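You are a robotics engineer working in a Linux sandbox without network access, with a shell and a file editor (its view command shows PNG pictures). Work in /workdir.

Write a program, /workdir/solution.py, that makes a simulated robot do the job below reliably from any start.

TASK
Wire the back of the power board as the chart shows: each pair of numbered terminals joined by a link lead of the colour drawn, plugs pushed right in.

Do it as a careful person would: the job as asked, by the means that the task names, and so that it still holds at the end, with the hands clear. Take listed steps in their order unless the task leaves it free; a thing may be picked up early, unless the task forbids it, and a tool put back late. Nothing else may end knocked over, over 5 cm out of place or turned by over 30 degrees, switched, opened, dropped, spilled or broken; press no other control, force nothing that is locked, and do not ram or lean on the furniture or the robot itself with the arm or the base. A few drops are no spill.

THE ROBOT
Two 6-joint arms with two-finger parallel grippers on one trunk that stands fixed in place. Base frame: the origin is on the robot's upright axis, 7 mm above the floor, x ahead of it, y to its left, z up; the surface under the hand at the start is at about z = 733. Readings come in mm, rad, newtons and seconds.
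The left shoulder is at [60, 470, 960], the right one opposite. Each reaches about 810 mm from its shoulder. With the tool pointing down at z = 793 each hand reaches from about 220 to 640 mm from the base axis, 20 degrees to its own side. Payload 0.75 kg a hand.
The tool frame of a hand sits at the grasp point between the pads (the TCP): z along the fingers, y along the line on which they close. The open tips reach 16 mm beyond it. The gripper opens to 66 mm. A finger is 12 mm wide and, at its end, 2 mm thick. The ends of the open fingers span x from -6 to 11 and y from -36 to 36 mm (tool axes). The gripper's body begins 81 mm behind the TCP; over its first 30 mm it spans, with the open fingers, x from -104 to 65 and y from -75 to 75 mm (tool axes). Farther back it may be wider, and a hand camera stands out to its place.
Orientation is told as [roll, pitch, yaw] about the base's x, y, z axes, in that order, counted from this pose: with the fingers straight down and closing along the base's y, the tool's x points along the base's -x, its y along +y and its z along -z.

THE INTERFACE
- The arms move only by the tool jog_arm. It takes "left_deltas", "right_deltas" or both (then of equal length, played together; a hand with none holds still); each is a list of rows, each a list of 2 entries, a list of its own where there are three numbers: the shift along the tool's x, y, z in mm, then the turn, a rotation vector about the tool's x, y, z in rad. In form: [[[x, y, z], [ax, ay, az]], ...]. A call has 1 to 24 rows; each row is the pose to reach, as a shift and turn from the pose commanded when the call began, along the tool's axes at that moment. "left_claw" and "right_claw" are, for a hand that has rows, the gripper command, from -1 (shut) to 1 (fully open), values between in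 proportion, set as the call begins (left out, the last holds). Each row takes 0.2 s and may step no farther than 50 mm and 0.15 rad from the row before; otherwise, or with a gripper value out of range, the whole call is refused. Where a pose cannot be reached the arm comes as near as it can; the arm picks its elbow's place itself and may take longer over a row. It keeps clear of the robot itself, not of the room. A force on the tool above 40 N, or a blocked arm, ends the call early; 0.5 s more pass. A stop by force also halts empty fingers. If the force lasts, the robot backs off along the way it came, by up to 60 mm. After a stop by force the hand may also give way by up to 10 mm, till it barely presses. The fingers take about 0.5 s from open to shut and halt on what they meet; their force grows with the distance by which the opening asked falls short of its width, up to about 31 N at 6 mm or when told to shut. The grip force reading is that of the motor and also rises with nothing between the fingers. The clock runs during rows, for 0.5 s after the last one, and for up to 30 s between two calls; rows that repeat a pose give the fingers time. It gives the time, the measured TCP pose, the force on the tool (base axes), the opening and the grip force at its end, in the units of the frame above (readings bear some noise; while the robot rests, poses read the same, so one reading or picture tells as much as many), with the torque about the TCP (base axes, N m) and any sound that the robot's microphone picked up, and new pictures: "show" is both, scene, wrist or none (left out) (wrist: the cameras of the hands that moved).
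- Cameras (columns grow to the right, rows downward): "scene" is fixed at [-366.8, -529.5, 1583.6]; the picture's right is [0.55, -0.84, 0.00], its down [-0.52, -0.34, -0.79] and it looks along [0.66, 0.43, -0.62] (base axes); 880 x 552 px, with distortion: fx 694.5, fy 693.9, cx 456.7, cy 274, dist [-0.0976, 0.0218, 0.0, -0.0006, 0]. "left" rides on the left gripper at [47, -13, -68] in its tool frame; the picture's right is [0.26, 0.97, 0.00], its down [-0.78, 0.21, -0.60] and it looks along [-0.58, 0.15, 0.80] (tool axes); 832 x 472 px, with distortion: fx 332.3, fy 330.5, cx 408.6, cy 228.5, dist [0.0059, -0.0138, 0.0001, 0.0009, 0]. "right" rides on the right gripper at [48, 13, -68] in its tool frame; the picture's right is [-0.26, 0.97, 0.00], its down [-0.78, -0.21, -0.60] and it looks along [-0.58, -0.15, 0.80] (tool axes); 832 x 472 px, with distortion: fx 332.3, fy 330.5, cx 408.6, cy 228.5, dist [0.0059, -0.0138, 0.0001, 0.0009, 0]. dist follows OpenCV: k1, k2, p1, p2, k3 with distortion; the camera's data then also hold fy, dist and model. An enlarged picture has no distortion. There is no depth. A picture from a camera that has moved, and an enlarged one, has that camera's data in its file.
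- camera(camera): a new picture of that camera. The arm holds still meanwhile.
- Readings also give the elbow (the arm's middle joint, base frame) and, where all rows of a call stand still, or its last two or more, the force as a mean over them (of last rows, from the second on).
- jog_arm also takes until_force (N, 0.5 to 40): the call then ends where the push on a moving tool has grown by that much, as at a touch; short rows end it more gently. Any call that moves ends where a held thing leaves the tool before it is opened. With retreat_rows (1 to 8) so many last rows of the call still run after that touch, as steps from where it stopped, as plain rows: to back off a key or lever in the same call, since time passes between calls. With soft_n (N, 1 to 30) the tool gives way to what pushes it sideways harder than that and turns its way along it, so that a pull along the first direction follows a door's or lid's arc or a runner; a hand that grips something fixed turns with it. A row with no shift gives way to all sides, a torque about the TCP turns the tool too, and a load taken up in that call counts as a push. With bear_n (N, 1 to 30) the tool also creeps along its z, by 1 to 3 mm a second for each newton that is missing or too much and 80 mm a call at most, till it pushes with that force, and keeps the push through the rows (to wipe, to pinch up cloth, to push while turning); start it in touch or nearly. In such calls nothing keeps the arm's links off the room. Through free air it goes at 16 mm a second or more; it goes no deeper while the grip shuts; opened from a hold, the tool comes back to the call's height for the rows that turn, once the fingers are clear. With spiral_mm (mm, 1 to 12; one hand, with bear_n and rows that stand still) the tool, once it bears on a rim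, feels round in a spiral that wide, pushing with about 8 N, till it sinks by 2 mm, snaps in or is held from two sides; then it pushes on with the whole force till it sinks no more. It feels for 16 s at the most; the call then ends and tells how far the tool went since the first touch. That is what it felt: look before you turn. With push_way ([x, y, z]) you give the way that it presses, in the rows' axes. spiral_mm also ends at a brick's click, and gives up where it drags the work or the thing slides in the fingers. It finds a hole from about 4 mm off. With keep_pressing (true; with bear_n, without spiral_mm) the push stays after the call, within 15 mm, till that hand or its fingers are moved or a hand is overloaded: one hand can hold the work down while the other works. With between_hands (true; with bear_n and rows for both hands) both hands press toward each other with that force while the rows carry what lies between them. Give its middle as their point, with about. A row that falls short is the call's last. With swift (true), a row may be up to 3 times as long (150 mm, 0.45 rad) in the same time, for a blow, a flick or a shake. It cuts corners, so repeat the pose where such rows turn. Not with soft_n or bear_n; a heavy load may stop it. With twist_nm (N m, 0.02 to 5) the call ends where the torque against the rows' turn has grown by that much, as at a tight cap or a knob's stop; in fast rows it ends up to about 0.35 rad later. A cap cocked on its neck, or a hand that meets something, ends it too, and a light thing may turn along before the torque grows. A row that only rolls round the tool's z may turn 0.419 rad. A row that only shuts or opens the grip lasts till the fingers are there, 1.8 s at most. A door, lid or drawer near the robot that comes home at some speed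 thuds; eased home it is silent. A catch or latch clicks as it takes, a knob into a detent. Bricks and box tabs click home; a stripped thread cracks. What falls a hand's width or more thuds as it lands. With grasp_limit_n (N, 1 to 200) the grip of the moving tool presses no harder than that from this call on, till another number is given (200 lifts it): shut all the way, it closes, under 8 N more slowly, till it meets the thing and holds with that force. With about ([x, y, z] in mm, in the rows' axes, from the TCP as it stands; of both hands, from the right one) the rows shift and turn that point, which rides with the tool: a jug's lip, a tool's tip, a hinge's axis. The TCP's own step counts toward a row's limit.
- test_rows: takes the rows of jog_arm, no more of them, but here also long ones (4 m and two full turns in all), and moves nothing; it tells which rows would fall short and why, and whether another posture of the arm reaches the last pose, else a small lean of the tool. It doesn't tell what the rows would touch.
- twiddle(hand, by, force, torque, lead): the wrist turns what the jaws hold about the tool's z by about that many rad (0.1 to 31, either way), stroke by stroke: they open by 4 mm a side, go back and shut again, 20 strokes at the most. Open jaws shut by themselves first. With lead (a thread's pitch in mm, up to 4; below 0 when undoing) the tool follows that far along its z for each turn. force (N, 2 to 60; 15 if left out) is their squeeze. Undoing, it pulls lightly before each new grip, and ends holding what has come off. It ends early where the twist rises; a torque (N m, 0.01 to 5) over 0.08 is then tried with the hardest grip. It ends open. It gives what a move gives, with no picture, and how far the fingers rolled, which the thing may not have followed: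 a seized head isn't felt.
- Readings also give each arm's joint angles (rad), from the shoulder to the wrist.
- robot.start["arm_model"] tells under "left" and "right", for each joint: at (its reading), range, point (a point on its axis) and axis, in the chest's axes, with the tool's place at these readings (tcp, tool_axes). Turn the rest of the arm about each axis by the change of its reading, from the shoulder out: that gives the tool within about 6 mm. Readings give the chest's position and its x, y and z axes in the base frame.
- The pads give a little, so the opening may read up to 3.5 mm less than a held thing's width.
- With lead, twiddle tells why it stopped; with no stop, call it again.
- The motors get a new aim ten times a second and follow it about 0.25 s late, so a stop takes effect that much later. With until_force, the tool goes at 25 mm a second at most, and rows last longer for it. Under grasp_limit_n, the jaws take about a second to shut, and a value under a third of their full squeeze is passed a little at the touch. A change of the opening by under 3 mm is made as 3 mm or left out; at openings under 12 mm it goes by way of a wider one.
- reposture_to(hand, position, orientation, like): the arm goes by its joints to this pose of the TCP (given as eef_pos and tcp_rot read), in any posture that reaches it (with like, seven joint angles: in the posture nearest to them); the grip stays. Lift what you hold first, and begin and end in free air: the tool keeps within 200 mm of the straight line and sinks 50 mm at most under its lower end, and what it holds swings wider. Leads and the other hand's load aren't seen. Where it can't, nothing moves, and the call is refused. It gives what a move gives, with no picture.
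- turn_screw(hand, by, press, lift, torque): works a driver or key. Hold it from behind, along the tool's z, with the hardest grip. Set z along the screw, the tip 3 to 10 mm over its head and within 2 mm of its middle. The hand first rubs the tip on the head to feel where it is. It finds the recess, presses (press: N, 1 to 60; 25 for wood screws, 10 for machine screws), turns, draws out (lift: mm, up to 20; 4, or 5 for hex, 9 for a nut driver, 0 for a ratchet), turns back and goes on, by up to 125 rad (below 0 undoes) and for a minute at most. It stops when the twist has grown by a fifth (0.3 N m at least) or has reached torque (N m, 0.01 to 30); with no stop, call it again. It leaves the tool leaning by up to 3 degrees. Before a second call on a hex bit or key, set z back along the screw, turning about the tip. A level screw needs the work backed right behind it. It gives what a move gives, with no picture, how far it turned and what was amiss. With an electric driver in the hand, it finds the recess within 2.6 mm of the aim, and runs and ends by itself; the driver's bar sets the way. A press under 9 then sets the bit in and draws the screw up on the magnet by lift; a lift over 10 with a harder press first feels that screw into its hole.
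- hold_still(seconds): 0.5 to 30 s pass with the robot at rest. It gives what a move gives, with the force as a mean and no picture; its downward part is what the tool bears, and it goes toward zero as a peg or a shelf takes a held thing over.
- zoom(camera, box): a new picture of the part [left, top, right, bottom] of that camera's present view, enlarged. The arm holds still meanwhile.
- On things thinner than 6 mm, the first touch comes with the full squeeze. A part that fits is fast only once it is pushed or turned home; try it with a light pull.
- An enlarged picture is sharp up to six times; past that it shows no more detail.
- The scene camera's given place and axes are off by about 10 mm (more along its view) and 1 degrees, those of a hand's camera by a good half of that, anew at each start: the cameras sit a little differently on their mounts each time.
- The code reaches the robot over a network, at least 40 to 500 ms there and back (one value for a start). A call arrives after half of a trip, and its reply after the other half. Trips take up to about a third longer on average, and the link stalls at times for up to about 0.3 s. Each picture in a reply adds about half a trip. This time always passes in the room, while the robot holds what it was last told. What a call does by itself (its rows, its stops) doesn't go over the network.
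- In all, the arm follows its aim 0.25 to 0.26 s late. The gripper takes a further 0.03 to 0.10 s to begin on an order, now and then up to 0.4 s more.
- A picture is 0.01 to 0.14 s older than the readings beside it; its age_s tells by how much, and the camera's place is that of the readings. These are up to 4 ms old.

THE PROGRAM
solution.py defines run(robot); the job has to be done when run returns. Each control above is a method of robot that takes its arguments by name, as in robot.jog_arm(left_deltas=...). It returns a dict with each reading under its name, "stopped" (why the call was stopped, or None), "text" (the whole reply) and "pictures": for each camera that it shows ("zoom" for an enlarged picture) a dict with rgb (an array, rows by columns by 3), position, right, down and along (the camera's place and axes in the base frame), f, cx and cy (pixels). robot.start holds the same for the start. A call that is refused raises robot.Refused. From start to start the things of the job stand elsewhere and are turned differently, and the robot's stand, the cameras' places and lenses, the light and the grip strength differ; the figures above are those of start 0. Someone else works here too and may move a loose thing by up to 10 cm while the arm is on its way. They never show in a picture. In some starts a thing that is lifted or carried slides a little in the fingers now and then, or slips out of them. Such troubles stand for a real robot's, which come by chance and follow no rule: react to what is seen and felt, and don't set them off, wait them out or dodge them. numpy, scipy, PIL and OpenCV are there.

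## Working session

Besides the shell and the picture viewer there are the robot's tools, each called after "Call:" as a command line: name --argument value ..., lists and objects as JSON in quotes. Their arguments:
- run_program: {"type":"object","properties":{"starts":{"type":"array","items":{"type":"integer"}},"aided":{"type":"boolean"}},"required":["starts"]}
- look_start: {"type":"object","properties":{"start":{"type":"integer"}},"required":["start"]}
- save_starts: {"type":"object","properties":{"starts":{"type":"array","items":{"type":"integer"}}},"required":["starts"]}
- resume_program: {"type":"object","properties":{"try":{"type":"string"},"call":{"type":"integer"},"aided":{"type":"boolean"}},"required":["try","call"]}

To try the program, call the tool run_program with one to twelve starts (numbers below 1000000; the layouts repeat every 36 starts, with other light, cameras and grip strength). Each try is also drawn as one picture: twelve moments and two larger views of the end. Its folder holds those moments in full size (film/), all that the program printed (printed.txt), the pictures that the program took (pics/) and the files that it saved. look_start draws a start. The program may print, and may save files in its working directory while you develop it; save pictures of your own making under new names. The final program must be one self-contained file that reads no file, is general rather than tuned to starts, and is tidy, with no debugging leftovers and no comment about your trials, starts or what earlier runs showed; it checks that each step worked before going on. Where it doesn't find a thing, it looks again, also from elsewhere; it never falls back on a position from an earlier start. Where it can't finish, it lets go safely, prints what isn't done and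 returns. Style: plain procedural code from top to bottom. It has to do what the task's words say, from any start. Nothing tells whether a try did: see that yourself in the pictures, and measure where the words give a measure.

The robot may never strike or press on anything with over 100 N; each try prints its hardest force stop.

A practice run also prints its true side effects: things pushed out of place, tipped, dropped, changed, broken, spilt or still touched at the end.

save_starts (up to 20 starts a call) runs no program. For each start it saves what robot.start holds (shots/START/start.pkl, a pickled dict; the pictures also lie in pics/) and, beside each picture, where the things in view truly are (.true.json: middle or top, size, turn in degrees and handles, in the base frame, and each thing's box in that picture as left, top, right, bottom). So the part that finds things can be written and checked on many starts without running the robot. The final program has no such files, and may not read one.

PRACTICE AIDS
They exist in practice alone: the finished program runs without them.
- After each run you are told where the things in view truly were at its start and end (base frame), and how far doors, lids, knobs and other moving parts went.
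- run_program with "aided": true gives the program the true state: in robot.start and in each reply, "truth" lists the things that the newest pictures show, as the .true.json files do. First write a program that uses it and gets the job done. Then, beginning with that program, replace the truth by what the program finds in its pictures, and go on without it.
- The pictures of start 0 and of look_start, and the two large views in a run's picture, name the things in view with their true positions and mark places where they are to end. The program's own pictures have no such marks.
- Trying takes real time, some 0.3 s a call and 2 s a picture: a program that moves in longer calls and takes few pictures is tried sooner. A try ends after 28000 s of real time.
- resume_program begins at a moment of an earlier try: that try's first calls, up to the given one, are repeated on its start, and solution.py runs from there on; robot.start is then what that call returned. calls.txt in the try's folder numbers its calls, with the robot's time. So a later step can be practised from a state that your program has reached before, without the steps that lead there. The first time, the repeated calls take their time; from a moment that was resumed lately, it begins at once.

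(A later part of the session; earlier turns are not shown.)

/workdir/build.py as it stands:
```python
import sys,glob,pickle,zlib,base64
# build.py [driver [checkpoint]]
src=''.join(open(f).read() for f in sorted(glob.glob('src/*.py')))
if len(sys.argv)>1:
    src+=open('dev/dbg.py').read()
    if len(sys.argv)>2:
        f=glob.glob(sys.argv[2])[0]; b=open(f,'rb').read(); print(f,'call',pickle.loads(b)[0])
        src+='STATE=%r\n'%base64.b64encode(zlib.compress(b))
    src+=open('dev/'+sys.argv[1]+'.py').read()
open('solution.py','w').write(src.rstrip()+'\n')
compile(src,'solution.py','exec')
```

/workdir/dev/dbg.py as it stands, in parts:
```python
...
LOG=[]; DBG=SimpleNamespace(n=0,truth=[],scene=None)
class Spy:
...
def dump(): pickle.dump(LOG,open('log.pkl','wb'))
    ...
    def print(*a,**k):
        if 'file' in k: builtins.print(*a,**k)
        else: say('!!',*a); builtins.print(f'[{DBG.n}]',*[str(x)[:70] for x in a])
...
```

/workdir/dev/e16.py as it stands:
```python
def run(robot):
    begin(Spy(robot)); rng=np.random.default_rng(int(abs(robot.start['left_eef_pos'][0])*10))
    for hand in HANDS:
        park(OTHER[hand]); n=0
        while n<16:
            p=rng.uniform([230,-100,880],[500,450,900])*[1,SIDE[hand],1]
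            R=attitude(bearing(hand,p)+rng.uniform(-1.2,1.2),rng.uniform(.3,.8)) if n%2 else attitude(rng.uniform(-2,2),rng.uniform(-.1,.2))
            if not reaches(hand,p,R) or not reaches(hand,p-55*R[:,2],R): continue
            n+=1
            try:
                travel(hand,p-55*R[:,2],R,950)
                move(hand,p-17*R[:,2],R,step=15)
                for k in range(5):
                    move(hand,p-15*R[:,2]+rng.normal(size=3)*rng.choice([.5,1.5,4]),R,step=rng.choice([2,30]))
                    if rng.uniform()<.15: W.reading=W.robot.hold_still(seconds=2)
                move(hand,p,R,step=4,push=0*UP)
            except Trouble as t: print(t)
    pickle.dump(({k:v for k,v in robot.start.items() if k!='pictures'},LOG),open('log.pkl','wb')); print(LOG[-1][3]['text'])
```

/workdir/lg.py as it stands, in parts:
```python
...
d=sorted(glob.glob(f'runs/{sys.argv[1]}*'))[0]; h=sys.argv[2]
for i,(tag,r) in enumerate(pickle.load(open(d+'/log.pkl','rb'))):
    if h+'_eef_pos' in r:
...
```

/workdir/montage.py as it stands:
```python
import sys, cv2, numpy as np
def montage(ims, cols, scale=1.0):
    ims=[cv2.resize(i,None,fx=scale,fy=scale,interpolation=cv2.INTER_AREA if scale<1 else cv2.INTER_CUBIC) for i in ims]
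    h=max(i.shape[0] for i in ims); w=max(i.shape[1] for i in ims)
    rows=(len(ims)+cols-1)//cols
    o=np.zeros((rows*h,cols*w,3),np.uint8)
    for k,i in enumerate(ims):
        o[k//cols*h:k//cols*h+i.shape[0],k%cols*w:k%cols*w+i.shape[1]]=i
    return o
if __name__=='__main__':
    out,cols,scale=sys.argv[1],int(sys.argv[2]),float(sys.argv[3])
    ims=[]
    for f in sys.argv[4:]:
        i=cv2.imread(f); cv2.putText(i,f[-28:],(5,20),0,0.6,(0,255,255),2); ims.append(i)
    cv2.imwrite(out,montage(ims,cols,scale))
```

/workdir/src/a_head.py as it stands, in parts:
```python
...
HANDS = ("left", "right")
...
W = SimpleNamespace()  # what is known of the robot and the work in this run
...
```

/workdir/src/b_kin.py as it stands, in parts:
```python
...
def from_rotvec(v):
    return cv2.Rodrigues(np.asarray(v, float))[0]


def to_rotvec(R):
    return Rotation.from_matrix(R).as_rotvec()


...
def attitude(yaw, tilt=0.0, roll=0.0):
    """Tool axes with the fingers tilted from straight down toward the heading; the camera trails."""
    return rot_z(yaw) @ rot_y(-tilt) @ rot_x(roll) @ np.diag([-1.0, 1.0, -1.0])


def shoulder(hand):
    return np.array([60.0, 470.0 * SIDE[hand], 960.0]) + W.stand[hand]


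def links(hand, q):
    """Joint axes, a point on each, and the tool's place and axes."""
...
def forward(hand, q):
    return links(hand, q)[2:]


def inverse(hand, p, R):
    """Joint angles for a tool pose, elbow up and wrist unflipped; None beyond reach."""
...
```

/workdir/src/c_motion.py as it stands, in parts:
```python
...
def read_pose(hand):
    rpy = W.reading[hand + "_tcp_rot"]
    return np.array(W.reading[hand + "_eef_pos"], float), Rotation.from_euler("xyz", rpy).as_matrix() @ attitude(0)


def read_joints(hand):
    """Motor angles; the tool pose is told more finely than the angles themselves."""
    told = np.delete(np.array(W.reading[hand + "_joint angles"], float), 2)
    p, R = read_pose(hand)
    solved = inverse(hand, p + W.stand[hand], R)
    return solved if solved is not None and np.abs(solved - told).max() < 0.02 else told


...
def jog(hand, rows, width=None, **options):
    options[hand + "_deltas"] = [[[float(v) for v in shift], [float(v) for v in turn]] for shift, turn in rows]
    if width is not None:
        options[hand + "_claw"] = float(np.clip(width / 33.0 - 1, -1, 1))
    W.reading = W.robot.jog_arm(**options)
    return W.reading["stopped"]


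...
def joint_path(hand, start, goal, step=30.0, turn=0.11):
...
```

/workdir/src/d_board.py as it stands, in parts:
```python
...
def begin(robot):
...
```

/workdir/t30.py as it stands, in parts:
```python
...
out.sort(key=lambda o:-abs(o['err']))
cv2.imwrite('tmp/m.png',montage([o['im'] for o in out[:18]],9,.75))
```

Call:
run_program --starts '[0,2,10,17]' --aided true

```text
start 0: the program ran to its end; ended at 480 s after 294 calls; force stops 0; side effects: none; picture: runs/028_start0/film.png
truly, at the start (base frame, mm): yellow link lead middle [507.0, 532.0, 735.0]; yellow link plug middle [480.0, 590.0, 738.0], turned 77.0 degrees; yellow link plug middle [414.0, 558.0, 738.0], turned 66.0 degrees; green link lead middle [372.0, 432.0, 747.0]; green link plug middle [234.0, 435.0, 750.0], turned 93.0 degrees; green link plug middle [296.0, 390.0, 750.0], turned 107.0 degrees; red link lead middle [331.0, 358.0, 747.0]; red link plug middle [264.0, 373.0, 750.0], turned 84.0 degrees; red link plug middle [256.0, 343.0, 750.0], turned 92.0 degrees; black link lead middle [369.0, 294.0, 747.0]; black link plug middle [252.0, 312.0, 750.0], turned 113.0 degrees; black link plug middle [266.0, 233.0, 750.0], turned 85.0 degrees; yellow link lead middle [414.0, -530.0, 735.0]; yellow link plug middle [360.0, -471.0, 738.0], turned 54.0 degrees; yellow link plug middle [341.0, -497.0, 738.0], turned 54.0 degrees; black link lead middle [342.0, -163.0, 747.0]
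truly, at the end (base frame, mm): yellow link lead middle [507.0, 532.0, 735.0]; yellow link plug middle [480.0, 590.0, 738.0], turned 77.0 degrees; yellow link plug middle [414.0, 558.0, 738.0], turned 66.0 degrees; green link lead middle [372.0, 432.0, 747.0]; green link plug middle [234.0, 435.0, 750.0], turned 93.0 degrees; green link plug middle [296.0, 390.0, 750.0], turned 107.0 degrees; red link lead middle [331.0, 358.0, 747.0]; red link plug middle [264.0, 373.0, 750.0], turned 84.0 degrees; red link plug middle [256.0, 343.0, 750.0], turned 92.0 degrees; black link lead middle [369.0, 294.0, 747.0]; black link plug middle [252.0, 312.0, 750.0], turned 113.0 degrees; black link plug middle [266.0, 233.0, 750.0], turned 85.0 degrees; yellow link lead middle [414.0, -530.0, 735.0]; yellow link plug middle [360.0, -471.0, 738.0], turned 54.0 degrees; yellow link plug middle [341.0, -497.0, 738.0], turned 54.0 degrees; black link lead middle [342.0, -163.0, 747.0]
time: 479.8
left_eef_pos: [332.7, 478.1, 1011.0]
left_tcp_rot: [-0.012, -0.005, -0.002]
left_wrist_force: [3.1, 0.2, -1.6]
left_moment: [0.05, -0.11, 0.03]
left_gripper_width: 66.0
left_grip_force: 0.1
left_joint angles: [-0.04, -0.272, 0.0, 2.025, 0.012, 1.384, -0.045]
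left_elbow: [37.0, 469.0, 1265.0]
right_eef_pos: [239.9, -356.1, 882.3]
right_tcp_rot: [0.003, -0.424, 1.672]
right_wrist_force: [0.5, -0.7, 2.5]
right_moment: [-0.03, 0.13, 0.09]
right_gripper_width: 66.0
right_grip_force: 0.0
right_joint angles: [0.169, -0.3, 0.0, 2.601, 0.555, 0.895, -1.868]
right_elbow: [27.8, -475.0, 1264.0]
right joints allow a turn about the tool's z of: [4.887, -1.047]
chest position: [0.1, -0.2, 960.0]
chest axes: [[1.0, 0.0, 0.0], [0.0, 1.0, 0.0], [0.0, 0.0, 1.0]]

start 2: the program ran to its end; ended at 452 s after 286 calls; force stops 0; side effects: none; picture: runs/028_start2/film.png
truly, at the start (base frame, mm): yellow link lead middle [582.0, 331.0, 737.0]; yellow link plug middle [528.0, 388.0, 740.0], turned 55.0 degrees; yellow link plug middle [510.0, 361.0, 740.0], turned 55.0 degrees; green link lead middle [551.0, 204.0, 753.0]; green link plug middle [495.0, 221.0, 751.0], turned 36.0 degrees; green link plug middle [442.0, 251.0, 751.0], turned 74.0 degrees; red link lead middle [509.0, 143.0, 750.0]; red link plug middle [453.0, 197.0, 752.0], turned 35.0 degrees; red link plug middle [459.0, 83.0, 752.0], turned 158.0 degrees; black link lead middle [533.0, 80.0, 748.0]; black link plug middle [438.0, 151.0, 751.0], turned 57.0 degrees; black link plug middle [435.0, 121.0, 751.0], turned 86.0 degrees; yellow link lead middle [538.0, -656.0, 737.0]; yellow link plug middle [519.0, -595.0, 740.0], turned 64.0 degrees; yellow link plug middle [446.0, -623.0, 740.0], turned 50.0 degrees; black link lead middle [442.0, -345.0, 749.0]
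truly, at the end (base frame, mm): yellow link lead middle [582.0, 331.0, 737.0]; yellow link plug middle [528.0, 388.0, 740.0], turned 55.0 degrees; yellow link plug middle [510.0, 361.0, 740.0], turned 55.0 degrees; green link lead middle [551.0, 204.0, 753.0]; green link plug middle [495.0, 221.0, 751.0], turned 36.0 degrees; green link plug middle [442.0, 251.0, 751.0], turned 74.0 degrees; red link lead middle [509.0, 143.0, 750.0]; red link plug middle [453.0, 197.0, 752.0], turned 35.0 degrees; red link plug middle [459.0, 83.0, 752.0], turned 158.0 degrees; black link lead middle [533.0, 80.0, 748.0]; black link plug middle [438.0, 151.0, 751.0], turned 57.0 degrees; black link plug middle [435.0, 121.0, 751.0], turned 86.0 degrees; yellow link lead middle [538.0, -656.0, 737.0]; yellow link plug middle [519.0, -595.0, 740.0], turned 64.0 degrees; yellow link plug middle [446.0, -623.0, 740.0], turned 50.0 degrees; black link lead middle [442.0, -345.0, 749.0]
time: 451.8
left_eef_pos: [326.7, 479.5, 1005.5]
left_tcp_rot: [-0.012, -0.002, -0.002]
left_wrist_force: [4.5, -0.2, -0.4]
left_moment: [-0.04, -0.16, -0.02]
left_gripper_width: 66.0
left_grip_force: 0.1
left_joint angles: [-0.045, -0.286, 0.0, 2.056, 0.012, 1.372, -0.051]
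left_elbow: [32.9, 468.9, 1265.1]
right_eef_pos: [306.0, -240.8, 882.1]
right_tcp_rot: [-0.007, -0.384, 0.087]
right_wrist_force: [-0.8, -1.2, 1.2]
right_moment: [-0.11, 0.05, -0.04]
right_gripper_width: 66.0
right_grip_force: 0.0
right_joint angles: [0.916, -0.021, 0.0, 2.295, -0.471, 0.663, 1.175]
right_elbow: [92.0, -428.1, 1260.9]
right joints allow a turn about the tool's z of: [1.745, -4.189]
chest position: [0.3, -0.1, 960.0]
chest axes: [[1.0, 0.0, 0.0], [0.0, 1.0, 0.0], [0.0, 0.0, 1.0]]

start 10: the program ran to its end; ended at 509 s after 279 calls; force stops 0; side effects: none; picture: runs/028_start10/film.png
truly, at the start (base frame, mm): yellow link lead middle [619.0, 622.0, 749.0]; yellow link plug middle [543.0, 617.0, 749.0], turned 86.0 degrees; yellow link plug middle [543.0, 627.0, 749.0], turned 83.0 degrees; green link lead middle [502.0, 411.0, 758.0]; green link plug middle [414.0, 428.0, 760.0], turned 28.0 degrees; green link plug middle [405.0, 390.0, 761.0], turned 88.0 degrees; red link lead middle [436.0, 328.0, 758.0]; red link plug middle [382.0, 380.0, 760.0], turned 72.0 degrees; red link plug middle [368.0, 333.0, 760.0], turned 45.0 degrees; black link lead middle [476.0, 319.0, 758.0]; black link plug middle [385.0, 244.0, 760.0], turned 100.0 degrees; black link plug middle [387.0, 282.0, 760.0], turned 93.0 degrees; yellow link lead middle [618.0, -491.0, 746.0]; yellow link plug middle [557.0, -441.0, 749.0], turned 62.0 degrees; yellow link plug middle [542.0, -469.0, 749.0], turned 62.0 degrees; black link lead middle [520.0, -102.0, 757.0]
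truly, at the end (base frame, mm): yellow link lead middle [619.0, 622.0, 749.0]; yellow link plug middle [543.0, 617.0, 749.0], turned 86.0 degrees; yellow link plug middle [543.0, 627.0, 749.0], turned 83.0 degrees; green link lead middle [502.0, 411.0, 758.0]; green link plug middle [414.0, 428.0, 760.0], turned 28.0 degrees; green link plug middle [405.0, 390.0, 761.0], turned 88.0 degrees; red link lead middle [436.0, 328.0, 758.0]; red link plug middle [382.0, 380.0, 760.0], turned 72.0 degrees; red link plug middle [368.0, 333.0, 760.0], turned 45.0 degrees; black link lead middle [476.0, 319.0, 758.0]; black link plug middle [385.0, 244.0, 760.0], turned 100.0 degrees; black link plug middle [387.0, 282.0, 760.0], turned 93.0 degrees; yellow link lead middle [618.0, -491.0, 746.0]; yellow link plug middle [557.0, -441.0, 749.0], turned 62.0 degrees; yellow link plug middle [542.0, -469.0, 749.0], turned 62.0 degrees; black link lead middle [520.0, -102.0, 757.0]
time: 508.5
left_eef_pos: [328.4, 480.1, 1008.6]
left_tcp_rot: [-0.016, 0.003, 0.004]
left_wrist_force: [4.8, -0.5, 1.1]
left_moment: [0.09, -0.09, 0.0]
left_gripper_width: 65.9
left_grip_force: 0.0
left_joint angles: [-0.049, -0.279, 0.0, 2.04, 0.016, 1.386, -0.049]
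left_elbow: [35.1, 469.0, 1265.0]
right_eef_pos: [376.2, -186.7, 895.9]
right_tcp_rot: [0.002, -0.583, 0.118]
right_wrist_force: [0.7, 1.2, 2.2]
right_moment: [-0.08, 0.04, -0.08]
right_gripper_width: 65.9
right_grip_force: 0.0
right_joint angles: [0.916, 0.152, 0.0, 2.084, -0.752, 0.611, 1.36]
right_elbow: [123.0, -387.0, 1248.1]
right joints allow a turn about the tool's z of: [1.571, -4.363]
chest position: [-0.0, 0.1, 959.9]
chest axes: [[1.0, 0.0, 0.0], [0.0, 1.0, 0.0], [0.0, 0.0, 1.0]]

start 17: the simulator could not run this start; take another
```

```bash
cd /workdir && cat > ml.py <<'E'
exec(open('ld.py').read())
def motion(d):
    start,log=pickle.load(open(d+'/log.pkl','rb'))
    W.offset,W.mount,W.stand=({h:np.zeros(n) for h in HANDS} for n in(6,6,3)); W.reading=start
    cmd={h:read_pose(h) for h in HANDS}; q={h:read_joints(h) for h in HANDS}; out={h:[] for h in HANDS}
    for n,name,kw,r in log:
        if 'left_eef_pos' not in r: continue
        W.reading=r
        for h in HANDS:
            rows=kw.get(h+'_deltas'); path=[]
            if rows:
                p,R=cmd[h]; poses=[(p+R@a,R@from_rotvec(b)) for a,b in rows]; cmd[h]=poses[-1]; path=[inverse(h,*x) for x in [(p,R)]+poses]; last=h
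            elif name!='hold_still' or last!=h: continue
            q1=read_joints(h); axes,points,p,R=links(h,q1)
            tau=np.cross(axes,p-points)@np.array(r[h+'_wrist_force'])/1000+axes@np.array(r[h+'_moment'])
            if r.get('stopped'): cmd[h]=read_pose(h)
            out[h].append(SimpleNamespace(n=n,q0=q[h],q=q1,cmd=inverse(h,*cmd[h]),tau=tau,path=path,reach=np.linalg.norm((p-shoulder(h))[:2]),r=r,kw=kw,p=p,R=R,hand=h)); q[h]=q1
    return out
def plot(panels,cols,w=310,h=240):
    ims=[]
    for title,series in panels:
        im=np.full((h,w,3),255,np.uint8); X=np.concatenate([s[0] for s in series]); Y=np.concatenate([s[1] for s in series])
        x0,x1,y0,y1=X.min(),X.max(),Y.min(),Y.max()
        fx=lambda x:int(5+(w-10)*(x-x0)/(x1-x0+1e-9)); fy=lambda y:int(h-5-(h-25)*(y-y0)/(y1-y0+1e-9))
        cv2.line(im,(0,fy(0)),(w,fy(0)),(200,200,200)); cv2.line(im,(fx(0),0),(fx(0),h),(200,200,200))
        for (x,y),c in zip(series,[(200,0,0),(0,0,220),(0,160,0),(0,0,0),(200,0,200),(0,160,200)]*3):
            for a,b in zip(x,y): cv2.circle(im,(fx(a),fy(b)),1,c,-1)
        cv2.putText(im,'%s x%.3g..%.3g y%.3g..%.3g'%(title,x0,x1,y0,y1),(2,12),0,.38,(0,0,0)); cv2.rectangle(im,(0,0),(w-1,h-1),(0,0,0)); ims.append(im)
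    cv2.imwrite('tmp/m.png',montage(ims,cols,1))
E
cat > t31.py <<'E'
exec(open('ml.py').read())
M=[m for s in(0,2,10) for m in motion(f'runs/028_start{s}').values()]
P=[]
for j in range(6): P.append((f'j{j} tau v defl',[([1000*(e.cmd-e.q)[j] for e in m],[e.tau[j] for e in m]) for m in M]))
for j in range(6): P.append((f'j{j} defl v n',[(np.arange(len(m)),[1000*(e.cmd-e.q)[j] for e in m]) for m in M[:2]]))
for j in range(6): P.append((f'j{j} tau v dq',[([np.arcsinh(1000*(e.q-e.q0)[j]) for e in m],[e.tau[j] for e in m]) for m in M]))
plot(P,6)
E
python3 t31.py
```

```text
(no output)
```

View /workdir/tmp/m.png

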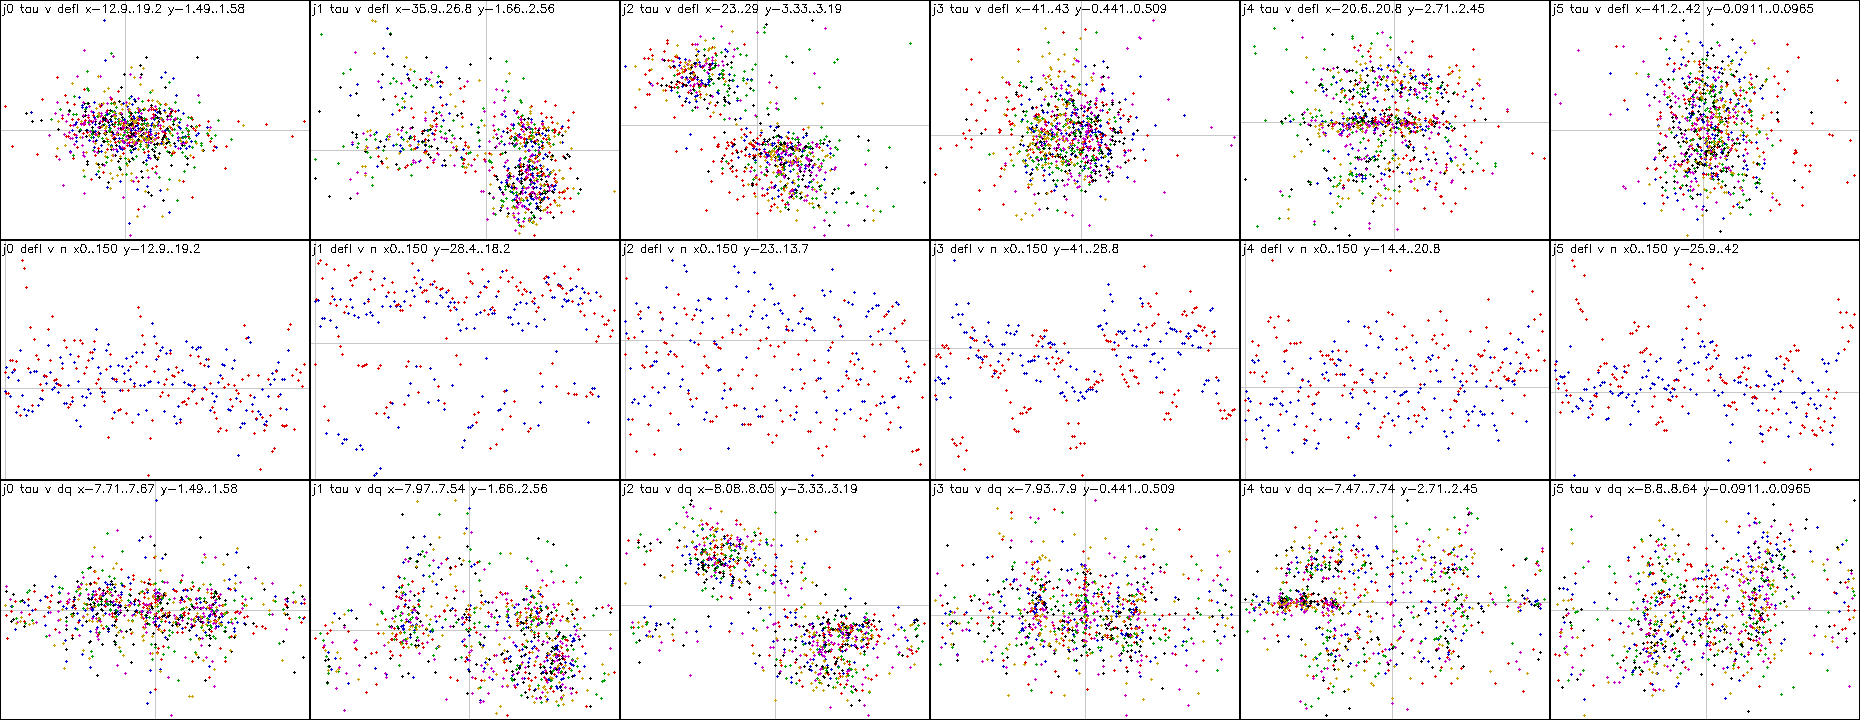

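```bash
cd /workdir && cat > t31.py <<'E'
exec(open('ml.py').read())
M=[m for s in(0,2,10) for m in motion(f'runs/028_start{s}').values()]
m=M[0]
for e in m[1:42]:
    print(e.n,len(e.path),'dq',np.round(1000*(e.q-e.q0),1),'defl',np.round(1000*(e.cmd-e.q),1))
E
python3 t31.py | sed -E 's/ +/ /g'
```

```text
3 4 dq [ 7.8 51.6 60.6 -5.3 -121.8 6.9] defl [ 3.2 9.5 1.1 -16.7 -0.7 10. ]
4 2 dq [ 1.9 3.6 0.3 -7.8 -2.2 0.4] defl [ 1.7 9.4 -13.5 -9.5 -1.8 2.9]
5 2 dq [-3.3 2.1 -5. 9. -1.2 -4.4] defl [ -1.3 3.8 -4.8 -10. -2.4 5.3]
6 2 dq [ 8. 6.2 -5.5 -6.5 5.7 13. ] defl [ 2.3 5.6 -10.6 -11.3 4.4 5. ]
7 0 dq [-0.3 0.1 -0.5 -0. 0.4 -0.3] defl [ 2.6 5.5 -10.1 -11.3 4. 5.3]
8 2 dq [ -6.4 -9.4 19.6 2.5 -9.1 -10.4] defl [ -3.5 -19.5 6.4 -5.7 -5.3 -0.8]
9 4 dq [-3. -6.8 -5.1 4.2 6.9 -7. ] defl [ 1.2 -16.6 -10.7 -9.8 4.4 6.5]
10 6 dq [ 4.5 33.6 17.1 0.7 -45.5 -0.2] defl [ 5.7 5.1 3.7 -15.8 -5. 14.8]
11 23 dq [ 981.9 -9. 9. -266.5 -530.9 1334.2] defl [-1.1 12.1 1.4 10.1 -7. -6. ]
12 4 dq [ -8.9 114.7 -60.3 2.8 -63. 5.8] defl [ -3.1 9.6 -9.6 28.8 -8.4 -25.9]
13 2 dq [ -1.1 14.6 -18.6 25.6 1.5 -34.5] defl [-4.1 3.7 -1. 14.3 -9.8 -4.3]
14 2 dq [ -3.4 -13.8 18.4 2.6 -4.9 5.8] defl [ -3.3 -19.6 5.6 11. -6.3 -4.9]
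15 4 dq [ 8.2 5.8 -0.9 -14.6 -6.7 16.3] defl [ 2.4 9.6 -11.1 7.8 -2.9 -1.8]
16 2 dq [ -2.7 -0.1 -2.4 7.4 9.1 -11.6] defl [ -3.4 -21.7 -4.4 11. -2.9 -2.3]
17 2 dq [ 4.2 -5. 0.3 -6.8 3.4 13.5] defl [ 2.5 -20.7 -3.6 5.2 -1.9 1.2]
18 0 dq [0. 0. 0. 0. 0. 0.] defl [ 2.5 -20.7 -3.6 5.2 -1.9 1.2]
19 6 dq [ -6.7 48.4 -20.9 -7. -29.5 -1.6] defl [-2.5 6.6 -9. 14.6 -7.1 -7.9]
20 20 dq [-140.6 29.6 -358.9 116.5 895.1 979.4] defl [-1.6 9.7 1.7 0.5 -2.6 -2.8]
21 4 dq [ -3.2 45.3 56.9 -7.4 -101.7 -6.6] defl [-1.7 7.8 3.7 3.2 -3. -4. ]
22 2 dq [ 1.7 3.8 -8.8 4.2 3.5 0.9] defl [ 1.8 6.1 -8.1 5.7 4.2 1.8]
23 2 dq [-11.1 -9.5 34.7 0.9 -23. -8.5] defl [ 0.8 -22.9 8.9 -2.4 -4. -0.2]
24 5 dq [ 11. 11.6 -25.1 -1.2 11.3 10.9] defl [ 6.4 5.7 -5.7 -2.7 2.2 6.4]
25 3 dq [ 0.6 -2.3 -0.9 -0.6 10.4 0.7] defl [ 2.4 -21.9 -1.9 -2.9 -2.4 2.3]
26 2 dq [-1.7 -2.3 1. -0. -4.2 -1.7] defl [ -0.2 -22.9 13.7 -3.6 -10.7 3.4]
27 5 dq [ -1.5 15.8 27. -6.9 -45. 3.1] defl [ 0.2 8.7 5.7 2. -6.2 3.4]
28 15 dq [ 15.6 113.2 -155.5 -815.9 -270.7 214.5] defl [ 0.7 6.4 2.9 3.8 -4.7 -8.4]
29 4 dq [-47.1 91.8 -73.7 2.5 -45.6 -33. ] defl [ -0.6 9.6 -14.4 8.6 -2.2 -8.1]
30 3 dq [-0.2 5.3 -6.4 -0.2 -0.9 0.1] defl [ 4.6 6.9 -7.9 1.3 -0.1 0.5]
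31 2 dq [-0.2 4.7 -0. 1.6 -0.5 1.4] defl [ 3.7 6.2 -6.7 0.6 1.3 -0.3]
32 3 dq [-0.9 -5.3 5.5 3.4 2.4 -4.3] defl [ -2.2 -28.4 12.8 -8. -9.2 8.3]
33 0 dq [ 0.1 -0.3 1. -0.5 -0.4 0.7] defl [ -2.2 -28.1 11.8 -7.6 -8.8 7.6]
34 2 dq [-0.4 4.2 -4.6 -3.4 -7.2 8.1] defl [ 0.4 4.7 -8.5 -4.2 1. -0.9]
35 2 dq [ 0.4 0.3 -5.1 -3.9 5. -6.1] defl [ 5.1 -27. 0. -1.7 4.7 -0.3]
36 5 dq [-13.9 34.8 -26. 4.8 -10.7 -9.5] defl [ -2. 8.2 -11.2 1.2 -4.4 0.2]
37 17 dq [ 49.1 -625. 613.8 756.3 323.1 -332.8] defl [ 3.8 14.2 -0.4 1.3 -2.7 6.9]
38 4 dq [ -3.9 65.7 46.3 -6.6 -111.3 15. ] defl [ -4.8 10.4 5.2 5.3 -10. -1.3]
39 3 dq [ 9.3 2.3 -0.1 4.6 -3.1 9.1] defl [ 1. -15.9 6.7 7.7 -9.1 -0.5]
40 2 dq [-12.5 3.7 1.3 2.1 -10.8 -11.1] defl [-5.7 8.1 5.2 4.8 -5.2 -9.9]
41 3 dq [-5.8 -8.3 8.3 0.5 -0.7 -8. ] defl [ -1.2 -12.9 3. -1.5 2. -4. ]
42 2 dq [-20.5 8.9 -7.6 -5.3 -1.6 -24.4] defl [ -2.6 9.3 -13.5 4.4 3.8 -2.7]
43 0 dq [-1.3 1.2 -1.2 -1. 1.5 -2.7] defl [ -1.4 8.1 -12.3 5.5 2.4 -0. ]
```

```bash
cd /workdir && cat > t31.py <<'E'
exec(open('ml.py').read())
M=[m for s in(0,2,10) for m in motion(f'runs/028_start{s}').values()]
A=[]
for m in M:
    m=[e for e in m if len(e.path)]
    dq=np.array([e.q-e.q0 for e in m]); df=np.array([e.cmd-e.q for e in m]); re=np.array([e.reach-350 for e in m])/1000
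    sg=np.sign(dq); res=df.copy(); co=[]
    for j in range(6):
        ok=np.abs(dq[:,j])>.004; X=np.stack([1+0*re,sg[:,j]]+([re,re*sg[:,j]] if j in(1,2) else []),1); c=np.linalg.lstsq(X[ok],df[ok,j],rcond=None)[0]; res[:,j]-=X@c; co.append(np.round(1000*c,1).tolist())
    print(co)
    for k,(e,r) in enumerate(zip(m,res)):
        axes,points,p,R=links(e.hand,e.q); e.res=r; e.ep=np.cross(axes,p-points).T@r; e.er=axes.T@r; e.ok=(np.abs(e.q-e.q0)>.003)[:5].all(); e.prev=m[k-1] if k else None
        e.ew=np.cross(axes[:3],points[3]-points[:3]).T@r[:3]
        e.told=np.delete(e.r[e.hand+'_joint angles'],2); A.append(e)
B=[e for e in A if e.ok]; print(len(B))
print('pos',np.std([e.ep for e in B],0),'wrist',np.std([e.ew for e in B],0),'rot tool',1000*np.std([e.R.T@e.er for e in B],0),'joint',1000*np.std([e.res for e in B],0))
print('told-solved',1000*np.std([e.told-e.q for e in A],0))
print('told pose',np.std([forward(e.hand,e.told)[0]-e.p for e in A],0),1000*np.std([to_rotvec(forward(e.hand,e.told)[1]@e.R.T) for e in A],0))
print(np.corrcoef(np.array([e.res for e in B]).T))
C=[e for e in B if e.prev and e.prev.ok and np.abs(e.q-e.q0).max()<.2]; print(len(C),'autocorr',[round(np.corrcoef([e.res[j] for e in C],[e.prev.res[j] for e in C])[0,1],2) for j in range(6)],[round(np.corrcoef([e.ep[j] for e in C],[e.prev.ep[j] for e in C])[0,1],2) for j in range(3)])
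E
python3 t31.py | sed -E 's/ +/ /g'
```

```text
[[1.3, 2.1], [2.1, 7.6, -32.9, 18.3], [-1.5, 5.1, 9.8, 7.6], [-1.0, 2.3], [-0.6, 2.2], [1.7, 0.8]]
[[2.0, 1.8], [3.3, 7.5, -23.0, 29.0], [-7.6, 5.8, 17.7, -3.5], [-9.6, -0.3], [4.0, 2.8], [7.6, -0.2]]
[[1.5, 2.7], [1.7, 7.9, -49.1, 29.0], [-0.9, 6.1, 34.3, -3.7], [-5.8, 1.3], [-3.7, 2.4], [3.1, 1.7]]
[[0.7, 1.5], [1.6, 8.9, -55.4, 23.4], [-1.5, 5.7, 15.6, -5.1], [-2.7, 1.6], [-1.3, 2.3], [1.9, 1.2]]
[[-0.7, 2.1], [0.2, 7.4, -43.1, 33.0], [-0.2, 6.3, 26.6, 1.0], [1.1, 0.3], [-1.0, 3.2], [-1.7, 0.9]]
[[1.0, 1.7], [2.4, 8.0, -42.3, 28.2], [-2.9, 7.3, 20.2, -6.8], [-7.8, 2.3], [-2.2, 2.1], [3.9, 1.4]]
319
pos [1.28 1.29 3.21] wrist [1.25 1.26 2.91] rot tool [6.82 7.5 4.38] joint [3.65 7.72 6.15 9.74 5.47 9.74]
told-solved [0.76 0.84 1.05 1.83 1.25 1.99]
told pose [0.29 0.38 0.35] [1.18 1.07 1.3 ]
[[ 1. 0.01 -0.02 -0.43 0.09 0.56]
 [ 0.01 1. -0.2 0.07 0.02 -0.07]
 [-0.02 -0.2 1. 0.05 -0.51 -0.02]
 [-0.43 0.07 0.05 1. -0.21 -0.88]
 [ 0.09 0.02 -0.51 -0.21 1. 0.12]
 [ 0.56 -0.07 -0.02 -0.88 0.12 1. ]]
101 autocorr [np.float64(0.47), np.float64(0.23), np.float64(0.39), np.float64(0.7), np.float64(0.49), np.float64(0.6)] [np.float64(0.39), np.float64(0.39), np.float64(0.12)]
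```

```bash
cd /workdir && cat > dev/e17.py <<'E'
def run(robot):
    begin(Spy(robot)); hand='right'; cmd=read_pose(hand)
    def to(qs,**k):
        nonlocal cmd
        p,R=cmd; poses=[forward(hand,q) for q in qs]; cmd=poses[-1]
        jog(hand,[(R.T@(a-p),to_rotvec(R.T@A)) for a,A in poses],**k)
    q0=inverse(hand,np.array([380,-150,900.]),attitude(1.0,.3))
    way=np.array([1,1,-1,1,-1,1.])
    for step,rep,n in((.004,1,14),(.004,5,14),(.001,1,14),(0,2,6),(.015,1,8)):
        to(joint_path(hand,inverse(hand,*cmd),q0-.08*way)); to(joint_path(hand,q0-.08*way,q0,10))
        for k in range(n): to([q0+way*step*(k+1)]*rep)
    pickle.dump(({k:v for k,v in robot.start.items() if k!='pictures'},LOG),open('log.pkl','wb'))
E
python3 build.py e17; cat > t32.py <<'E'
exec(open('ml.py').read())
for e in motion(glob.glob('runs/'+sys.argv[1]+'*')[0])['right']:
    p,R=forward(e.hand,e.cmd)
    print(e.n,len(e.path),'dq',np.round(1000*(e.q-e.q0)).astype(int),'defl',np.round(1000*(e.cmd-e.q)).astype(int),np.round(p-e.p,1),np.round(1000*to_rotvec(R@e.R.T)).astype(int))
E
```

```text
(no output)
```

Call:
run_program --starts '[0]' --aided true

```text
start 0: the program ran to its end; ended at 72 s after 66 calls; force stops 0; side effects: none; picture: runs/029_start0/film.png
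truly, at the start (base frame, mm): yellow link lead middle [507.0, 532.0, 735.0]; yellow link plug middle [480.0, 590.0, 738.0], turned 77.0 degrees; yellow link plug middle [414.0, 558.0, 738.0], turned 66.0 degrees; green link lead middle [372.0, 432.0, 747.0]; green link plug middle [234.0, 435.0, 750.0], turned 93.0 degrees; green link plug middle [296.0, 390.0, 750.0], turned 107.0 degrees; red link lead middle [331.0, 358.0, 747.0]; red link plug middle [264.0, 373.0, 750.0], turned 84.0 degrees; red link plug middle [256.0, 343.0, 750.0], turned 92.0 degrees; black link lead middle [369.0, 294.0, 747.0]; black link plug middle [252.0, 312.0, 750.0], turned 113.0 degrees; black link plug middle [266.0, 233.0, 750.0], turned 85.0 degrees; yellow link lead middle [414.0, -530.0, 735.0]; yellow link plug middle [360.0, -471.0, 738.0], turned 54.0 degrees; yellow link plug middle [341.0, -497.0, 738.0], turned 54.0 degrees; black link lead middle [342.0, -163.0, 747.0]
truly, at the end (base frame, mm): yellow link lead middle [507.0, 532.0, 735.0]; yellow link plug middle [480.0, 590.0, 738.0], turned 77.0 degrees; yellow link plug middle [414.0, 558.0, 738.0], turned 66.0 degrees; green link lead middle [372.0, 432.0, 747.0]; green link plug middle [234.0, 435.0, 750.0], turned 93.0 degrees; green link plug middle [296.0, 390.0, 750.0], turned 107.0 degrees; red link lead middle [331.0, 358.0, 747.0]; red link plug middle [264.0, 373.0, 750.0], turned 84.0 degrees; red link plug middle [256.0, 343.0, 750.0], turned 92.0 degrees; black link lead middle [369.0, 294.0, 747.0]; black link plug middle [252.0, 312.0, 750.0], turned 113.0 degrees; black link plug middle [266.0, 233.0, 750.0], turned 85.0 degrees; yellow link lead middle [414.0, -530.0, 735.0]; yellow link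 plug middle [360.0, -471.0, 738.0], turned 54.0 degrees; yellow link plug middle [341.0, -497.0, 738.0], turned 54.0 degrees; black link lead middle [342.0, -163.0, 747.0]
```

```bash
cd /workdir && python3 t32.py 029 | sed -E 's/ +/ /g'
```

```text
1 11 dq [ -287 -378 851 26 -690 -1342] defl [ -7 -16 14 -3 -9 -9] [ 0.4 -3.9 2.7] [ 3 -11 3]
2 7 dq [ 66 53 -54 84 -91 62] defl [ 7 11 -12 -7 2 9] [ 0.6 3.6 -1.2] [-3 -1 2]
3 2 dq [ 5 5 -6 2 -3 3] defl [ 6 10 -10 -5 1 9] [ 0.6 3.1 -1.3] [-2 0 -1]
4 2 dq [ 7 3 -6 1 0 5] defl [ 3 11 -9 -2 -3 8] [ 1.4 2.6 -2.1] [ 0 0 -4]
5 2 dq [ 5 4 -2 -1 -8 14] defl [ 2 11 -11 3 0 -2] [ 1.1 3. -1.7] [1 2 3]
6 2 dq [ 1 4 -6 14 -8 -2] defl [ 5 11 -9 -7 4 4] [ 0. 2. -2.6] [-8 2 5]
7 2 dq [ 5 4 -4 1 -2 1] defl [ 4 11 -9 -4 2 7] [ 0.5 2.1 -2.4] [-5 2 -1]
8 2 dq [ 4 4 -3 1 1 2] defl [ 4 11 -10 -1 -2 9] [ 1.2 3.2 -1.5] [ 2 0 -4]
9 2 dq [ 5 1 -2 4 -8 10] defl [ 3 13 -12 -2 2 3] [ 1.2 2.7 -2.4] [-3 2 1]
10 2 dq [ 6 8 -10 1 0 9] defl [ 0 9 -6 1 -3 -2] [ 1.2 1.5 -2.3] [-1 1 1]
11 2 dq [ 4 1 0 1 -7 0] defl [ 0 12 -10 4 0 2] [ 1.4 2.4 -2.3] [ 1 4 -3]
12 2 dq [ 1 5 -4 9 -3 5] defl [ 3 11 -10 -2 -1 0] [ 1.1 2.8 -1.7] [-1 -1 4]
13 2 dq [ 7 4 -4 1 -4 5] defl [ 1 11 -10 1 -1 -1] [ 1.7 2.2 -1.7] [0 0 1]
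14 2 dq [ 0 2 -2 12 -5 -3] defl [ 4 13 -11 -7 0 6] [ 1.1 2.8 -2.3] [-5 -2 3]
15 2 dq [ 4 4 -3 0 -4 1] defl [ 4 12 -13 -4 0 9] [ 1.3 3.4 -1.7] [ 0 0 -3]
16 2 dq [ 3 4 -1 4 -10 8] defl [ 5 13 -16 -4 6 6] [ 0.9 3.6 -1.2] [-3 1 2]
17 5 dq [-126 -116 122 -133 134 -121] defl [ -6 -8 -2 -7 8 -10] [ 1.7 -3. 3.5] [-5 -6 7]
18 7 dq [ 72 61 -69 75 -70 68] defl [ 2 11 -13 -2 -2 2] [ 2.5 3. -0.8] [ 1 -3 0]
19 6 dq [ 3 5 -10 10 -5 -2] defl [ 3 10 -6 -7 -1 8] [ 0.9 1.3 -2.6] [-5 0 -1]
20 6 dq [ 5 4 -2 2 -7 12] defl [ 2 10 -8 -5 2 1] [ 1.1 1.6 -1.8] [-5 -1 4]
21 6 dq [ 4 4 -6 -1 0 5] defl [ 2 9 -7 0 -2 0] [ 0.8 2.2 -1.9] [0 0 2]
22 6 dq [ 4 3 -3 -1 -3 5] defl [ 2 10 -8 5 -3 -1] [ 0.8 2.8 -1.9] [3 2 0]
23 6 dq [ 1 0 -2 12 -7 -2] defl [ 5 14 -10 -3 0 5] [ 0.6 3. -3.1] [-4 2 1]
24 6 dq [ 4 6 -9 1 2 9] defl [ 5 12 -5 0 -6 0] [ 0.2 2.9 -3.4] [-1 0 4]
25 6 dq [ 3 1 0 12 -10 0] defl [ 6 15 -9 -8 0 4] [ 0.2 2.6 -4.2] [-8 0 6]
26 6 dq [ 4 10 -6 1 -2 0] defl [ 6 9 -7 -5 -2 8] [-0. 3.1 -1.7] [-2 -1 1]
27 6 dq [ 8 1 -3 -1 -2 9] defl [ 2 12 -9 0 -4 3] [ 1.3 2.6 -2.8] [ 0 1 -2]
28 6 dq [ 1 4 -3 11 -7 2] defl [ 5 13 -10 -7 0 6] [ 0.6 2.7 -2.9] [-5 0 3]
29 6 dq [ 5 7 -9 -1 1 8] defl [ 4 9 -5 -2 -5 2] [ 0.4 2.3 -2.6] [-1 -1 2]
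30 6 dq [ 5 0 1 1 -8 3] defl [ 3 13 -9 1 -1 3] [ 0.7 2.7 -2.9] [-1 3 -1]
31 6 dq [ 2 9 -8 11 -7 -1] defl [ 5 8 -5 -5 2 8] [-0.5 1.6 -2.2] [-5 2 0]
32 6 dq [ 3 4 -1 1 -1 1] defl [ 6 8 -9 -3 -1 10] [ 0. 3.4 -1.1] [ 1 0 -3]
33 5 dq [-129 -115 119 -124 129 -129] defl [ -1 -13 8 -15 5 4] [-0.9 -4.1 2.6] [-10 -7 3]
34 7 dq [ 80 54 -61 63 -72 89] defl [ -1 13 -11 2 -3 -5] [ 2.7 2.1 -2.2] [ 1 -1 2]
35 2 dq [0 1 0 0 0 0] defl [ 0 13 -11 3 -4 -4] [ 2.5 2.7 -2.2] [2 0 1]
36 2 dq [0 0 0 0 0 0] defl [ 1 14 -12 4 -5 -3] [ 2.5 3.5 -2.2] [4 0 1]
37 2 dq [ 0 1 0 1 -4 0] defl [ 2 14 -14 4 -1 -2] [ 2. 3.7 -2. ] [3 1 1]
38 2 dq [ 2 4 -2 3 -3 -2] defl [ 1 12 -12 1 0 1] [ 2. 2.8 -1.4] [ 1 1 -1]
39 2 dq [0 0 0 0 0 0] defl [ 2 13 -13 3 -1 2] [ 2. 3.5 -1.4] [ 3 1 -1]
40 2 dq [ 0 1 0 17 -7 -11] defl [ 3 13 -14 -13 6 14] [ 2.1 1.7 -1.9] [-9 -1 -4]
41 2 dq [0 0 0 0 0 0] defl [ 4 14 -15 -12 5 15] [ 2.1 2.4 -1.9] [-7 -1 -4]
42 2 dq [ 0 2 -3 0 1 0] defl [ 5 13 -13 -11 3 16] [ 1.5 2.7 -1.9] [-6 0 -5]
43 2 dq [ 1 0 -4 0 0 3] defl [ 6 14 -10 -10 2 14] [ 0.6 2.2 -3.3] [-8 2 -3]
44 2 dq [ 2 0 0 -1 -1 3] defl [ 4 15 -11 -8 1 13] [ 1.1 2.3 -3.2] [-6 2 -4]
45 2 dq [0 0 0 0 0 0] defl [ 5 16 -12 -7 0 14] [ 1.1 3.1 -3.3] [-5 2 -4]
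46 2 dq [ 1 2 0 -1 0 10] defl [ 5 15 -13 -5 0 5] [ 1.4 3.6 -2.5] [-3 -1 3]
47 2 dq [ 4 2 -5 -1 1 6] defl [ 3 14 -10 -4 -2 0] [ 1.5 2.3 -3.2] [-4 -1 5]
48 2 dq [ 1 0 -1 -1 0 2] defl [ 2 15 -10 -2 -3 -1] [ 1.7 2.6 -3.4] [-3 -1 4]
49 4 dq [ -95 -68 75 -78 90 -104] defl [ 3 -12 9 -18 0 9] [-1.2 -2.6 2. ] [-10 -10 4]
50 7 dq [ 78 56 -57 68 -83 80] defl [ 6 12 -14 -7 3 8] [ 1.4 3.5 -1.1] [-3 -1 1]
51 3 dq [ 0 1 0 0 -3 1] defl [ 5 11 -14 -7 6 7] [ 1.1 3. -0.9] [-5 0 2]
52 3 dq [0 0 0 0 0 0] defl [ 5 11 -14 -7 6 7] [ 1.1 3. -0.9] [-5 0 2]
53 3 dq [0 0 0 0 0 0] defl [ 5 11 -14 -7 6 7] [ 1.1 3. -0.9] [-5 0 2]
54 3 dq [0 0 0 0 0 0] defl [ 5 11 -14 -7 6 7] [ 1.1 3. -0.9] [-5 0 2]
55 3 dq [0 0 0 0 0 0] defl [ 5 11 -14 -7 6 7] [ 1.1 3. -0.9] [-5 0 2]
56 3 dq [0 0 0 0 0 0] defl [ 5 11 -14 -7 6 7] [ 1.1 3. -0.9] [-5 0 2]
57 3 dq [-80 -60 78 -68 65 -86] defl [ 5 -9 -12 -19 20 13] [ 0.6 -0.1 6.2] [-11 -8 2]
58 7 dq [ 82 52 -71 66 -59 85] defl [ 3 19 -20 -5 0 8] [ 3.7 4.3 -2.3] [-1 -2 -3]
59 2 dq [ 15 16 -13 16 -20 11] defl [ 3 18 -22 -5 5 12] [ 3.3 4. -1.8] [-2 1 -5]
60 2 dq [ 13 20 -26 16 -4 12] defl [ 5 13 -11 -6 -6 14] [ 1.8 3.7 -2.3] [ 1 -2 -6]
61 2 dq [ 18 15 -11 10 -23 24] defl [ 2 14 -16 -1 2 5] [ 2.2 3.2 -1.5] [ 0 2 -3]
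62 2 dq [ 16 13 -15 15 -11 16] defl [ 1 15 -15 -1 -1 5] [ 2.8 3.3 -2.1] [ 1 0 -3]
63 2 dq [ 17 13 -8 12 -25 15] defl [ -1 17 -23 2 8 5] [ 3.4 3.5 -1.4] [ 0 6 -6]
64 2 dq [ 13 13 -17 17 -10 17] defl [ 1 19 -21 0 3 3] [ 3. 4.1 -2.5] [ 0 2 -1]
65 2 dq [ 15 20 -22 13 -7 16] defl [ 1 14 -14 1 -5 2] [ 2.7 3.6 -1.9] [ 4 -2 -3]
66 2 dq [ 16 14 -15 15 -15 16] defl [ 0 15 -14 1 -5 1] [ 2.9 3.3 -2.5] [ 3 -1 -3]
```

```bash
cd /workdir && cat > t32.py <<'E'
exec(open('ml.py').read())
last=None
for e in motion(glob.glob('runs/'+sys.argv[1]+'*')[0])['right']:
    p,R=forward(e.hand,e.cmd); told=np.delete(e.r['right_joint angles'],2)
    if 2<=e.n<=16 or 34<=e.n<=48: print(e.n,np.round(1000*(told-last)).astype(int),'cmd',np.round(p,1),np.round(1000*Rotation.from_matrix(R@attitude(0).T).as_euler('xyz')).astype(int),'read',e.r['right_eef_pos'],np.round(1000*np.array(e.r['right_tcp_rot'])).astype(int),e.r['right_wrist_force'])
    last=told
E
python3 t32.py 029 | sed -E 's/ +/ /g; s/,//g'
```

```text
2 [ 66 53 -54 84 -92 64] cmd [ 380. -150. 900.] [ 0 -300 1000] read [379.4 -153.6 901.2] [ 3 -302 997] [-3.1 -3.9 1.1]
3 [ 5 5 -7 2 0 2] cmd [ 379.8 -147.1 899.7] [ 4 -305 997] read [379.2 -150.2 901.0] [ 5 -306 997] [-3.5 -3.1 0.2]
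4 [ 7 2 -3 0 -4 5] cmd [ 379.5 -144.1 899.5] [ 7 -309 994] read [378.1 -146.7 901.6] [ 7 -309 998] [-3.2 -3.0 0.8]
5 [ 4 3 -2 0 -7 14] cmd [ 379.2 -141.2 899.2] [ 11 -314 990] read [378.1 -144.2 900.9] [ 9 -314 988] [-3.6 -3.7 0.3]
6 [ 1 6 -5 14 -7 -1] cmd [ 378.9 -138.3 899. ] [ 15 -318 987] read [378.9 -140.3 901.6] [ 18 -326 981] [-1.5 -2.7 1.8]
7 [ 6 5 -5 0 -2 3] cmd [ 378.6 -135.3 898.7] [ 19 -323 984] read [378.1 -137.4 901.1] [ 19 -328 984] [-3.2 -3.9 0.1]
8 [ 5 3 -2 0 0 2] cmd [ 378.3 -132.4 898.5] [ 22 -327 980] read [377.1 -135.6 900.0] [ 21 -326 985] [-4.5 -4.2 0.4]
9 [ 3 2 -4 7 -8 9] cmd [ 377.9 -129.5 898.2] [ 26 -332 977] read [376.7 -132.2 900.6] [ 26 -335 976] [-3.7 -3.0 1.5]
10 [ 7 7 -8 0 0 8] cmd [ 377.6 -126.5 898. ] [ 30 -336 973] read [376.4 -128.0 900.3] [ 30 -337 972] [-4.0 -4.3 0.0]
11 [ 6 2 0 0 -7 2] cmd [ 377.2 -123.6 897.7] [ 34 -341 970] read [375.8 -126.0 900.0] [ 30 -342 974] [-2.7 -4.0 1.5]
12 [ 0 5 -6 10 -2 5] cmd [ 376.8 -120.7 897.5] [ 38 -345 966] read [375.7 -123.5 899.2] [ 40 -345 962] [-2.9 -3.7 0.9]
13 [ 7 3 -3 2 -5 5] cmd [ 376.4 -117.8 897.2] [ 42 -349 963] read [374.7 -120.0 898.9] [ 42 -349 962] [-3.5 -3.8 -0.8]
14 [ 0 2 -2 12 -5 -3] cmd [ 375.9 -114.9 897. ] [ 47 -353 959] read [374.8 -117.7 899.3] [ 51 -356 955] [-4.5 -3.2 0.2]
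15 [ 3 5 -3 0 -2 2] cmd [ 375.5 -112. 896.7] [ 51 -358 955] read [374.2 -115.4 898.4] [ 51 -358 958] [-3.4 -4.7 0.6]
16 [ 4 4 -2 7 -11 5] cmd [ 375. -109.1 896.4] [ 55 -362 952] read [374.1 -112.7 897.6] [ 56 -365 949] [-3.3 -4.1 1.0]
34 [ 80 54 -61 64 -71 86] cmd [ 380. -150. 900.] [ 0 -300 1000] read [377.3 -152.1 902.2] [ 0 -299 998] [-4.0 -3.7 0.2]
35 [0 2 0 0 0 0] cmd [ 379.9 -149.3 899.9] [ 1 -301 999] read [377.4 -152.0 902.1] [ 0 -299 998] [-4.2 -3.6 0.5]
36 [0 0 0 0 0 0] cmd [ 379.9 -148.5 899.9] [ 2 -302 998] read [377.4 -152.0 902.1] [ 0 -299 998] [-3.1 -4.6 0.5]
37 [ 0 0 0 2 -4 2] cmd [ 379.8 -147.8 899.8] [ 3 -303 998] read [377.8 -151.5 901.8] [ 0 -302 997] [-4.4 -3.0 1.2]
38 [ 3 3 -2 0 -3 0] cmd [ 379.8 -147.1 899.7] [ 4 -305 997] read [377.8 -149.9 901.1] [ 2 -304 998] [-3.7 -4.7 -0.3]
39 [0 0 0 0 0 0] cmd [ 379.7 -146.3 899.7] [ 5 -306 996] read [377.7 -149.8 901.1] [ 2 -304 998] [-3.1 -3.7 0.3]
40 [ 0 0 0 17 -7 -11] cmd [ 379.6 -145.6 899.6] [ 5 -307 995] read [377.5 -147.3 901.5] [ 11 -314 997] [-3.0 -1.9 1.6]
41 [0 0 0 0 0 0] cmd [ 379.6 -144.9 899.6] [ 6 -308 994] read [377.5 -147.3 901.5] [ 11 -314 997] [-2.9 -3.3 -0.2]
42 [ 0 2 -2 0 0 0] cmd [ 379.5 -144.1 899.5] [ 7 -309 994] read [378.0 -146.8 901.4] [ 11 -314 997] [-3.5 -3.6 0.4]
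43 [ 0 2 -5 0 0 2] cmd [ 379.4 -143.4 899.4] [ 8 -310 993] read [378.8 -145.6 902.7] [ 11 -318 995] [-4.4 -3.7 -0.3]
44 [2 0 0 0 0 2] cmd [ 379.3 -142.7 899.4] [ 9 -312 992] read [378.2 -145.0 902.6] [ 11 -318 995] [-2.5 -2.4 0.7]
45 [0 0 0 0 0 0] cmd [ 379.3 -141.9 899.3] [ 10 -313 991] read [378.2 -145.0 902.6] [ 11 -318 995] [-3.2 -2.4 0.9]
46 [2 2 0 0 0 8] cmd [ 379.2 -141.2 899.2] [ 11 -314 990] read [377.8 -144.8 901.7] [ 14 -316 986] [-2.5 -3.0 0.6]
47 [ 3 1 -5 0 0 6] cmd [ 379.1 -140.5 899.2] [ 12 -315 989] read [377.6 -142.8 902.4] [ 15 -318 984] [-4.1 -3.9 -0.5]
48 [0 0 0 0 0 1] cmd [ 379.1 -139.7 899.1] [ 13 -316 989] read [377.4 -142.3 902.5] [ 15 -318 984] [-3.3 -4.0 0.7]
```

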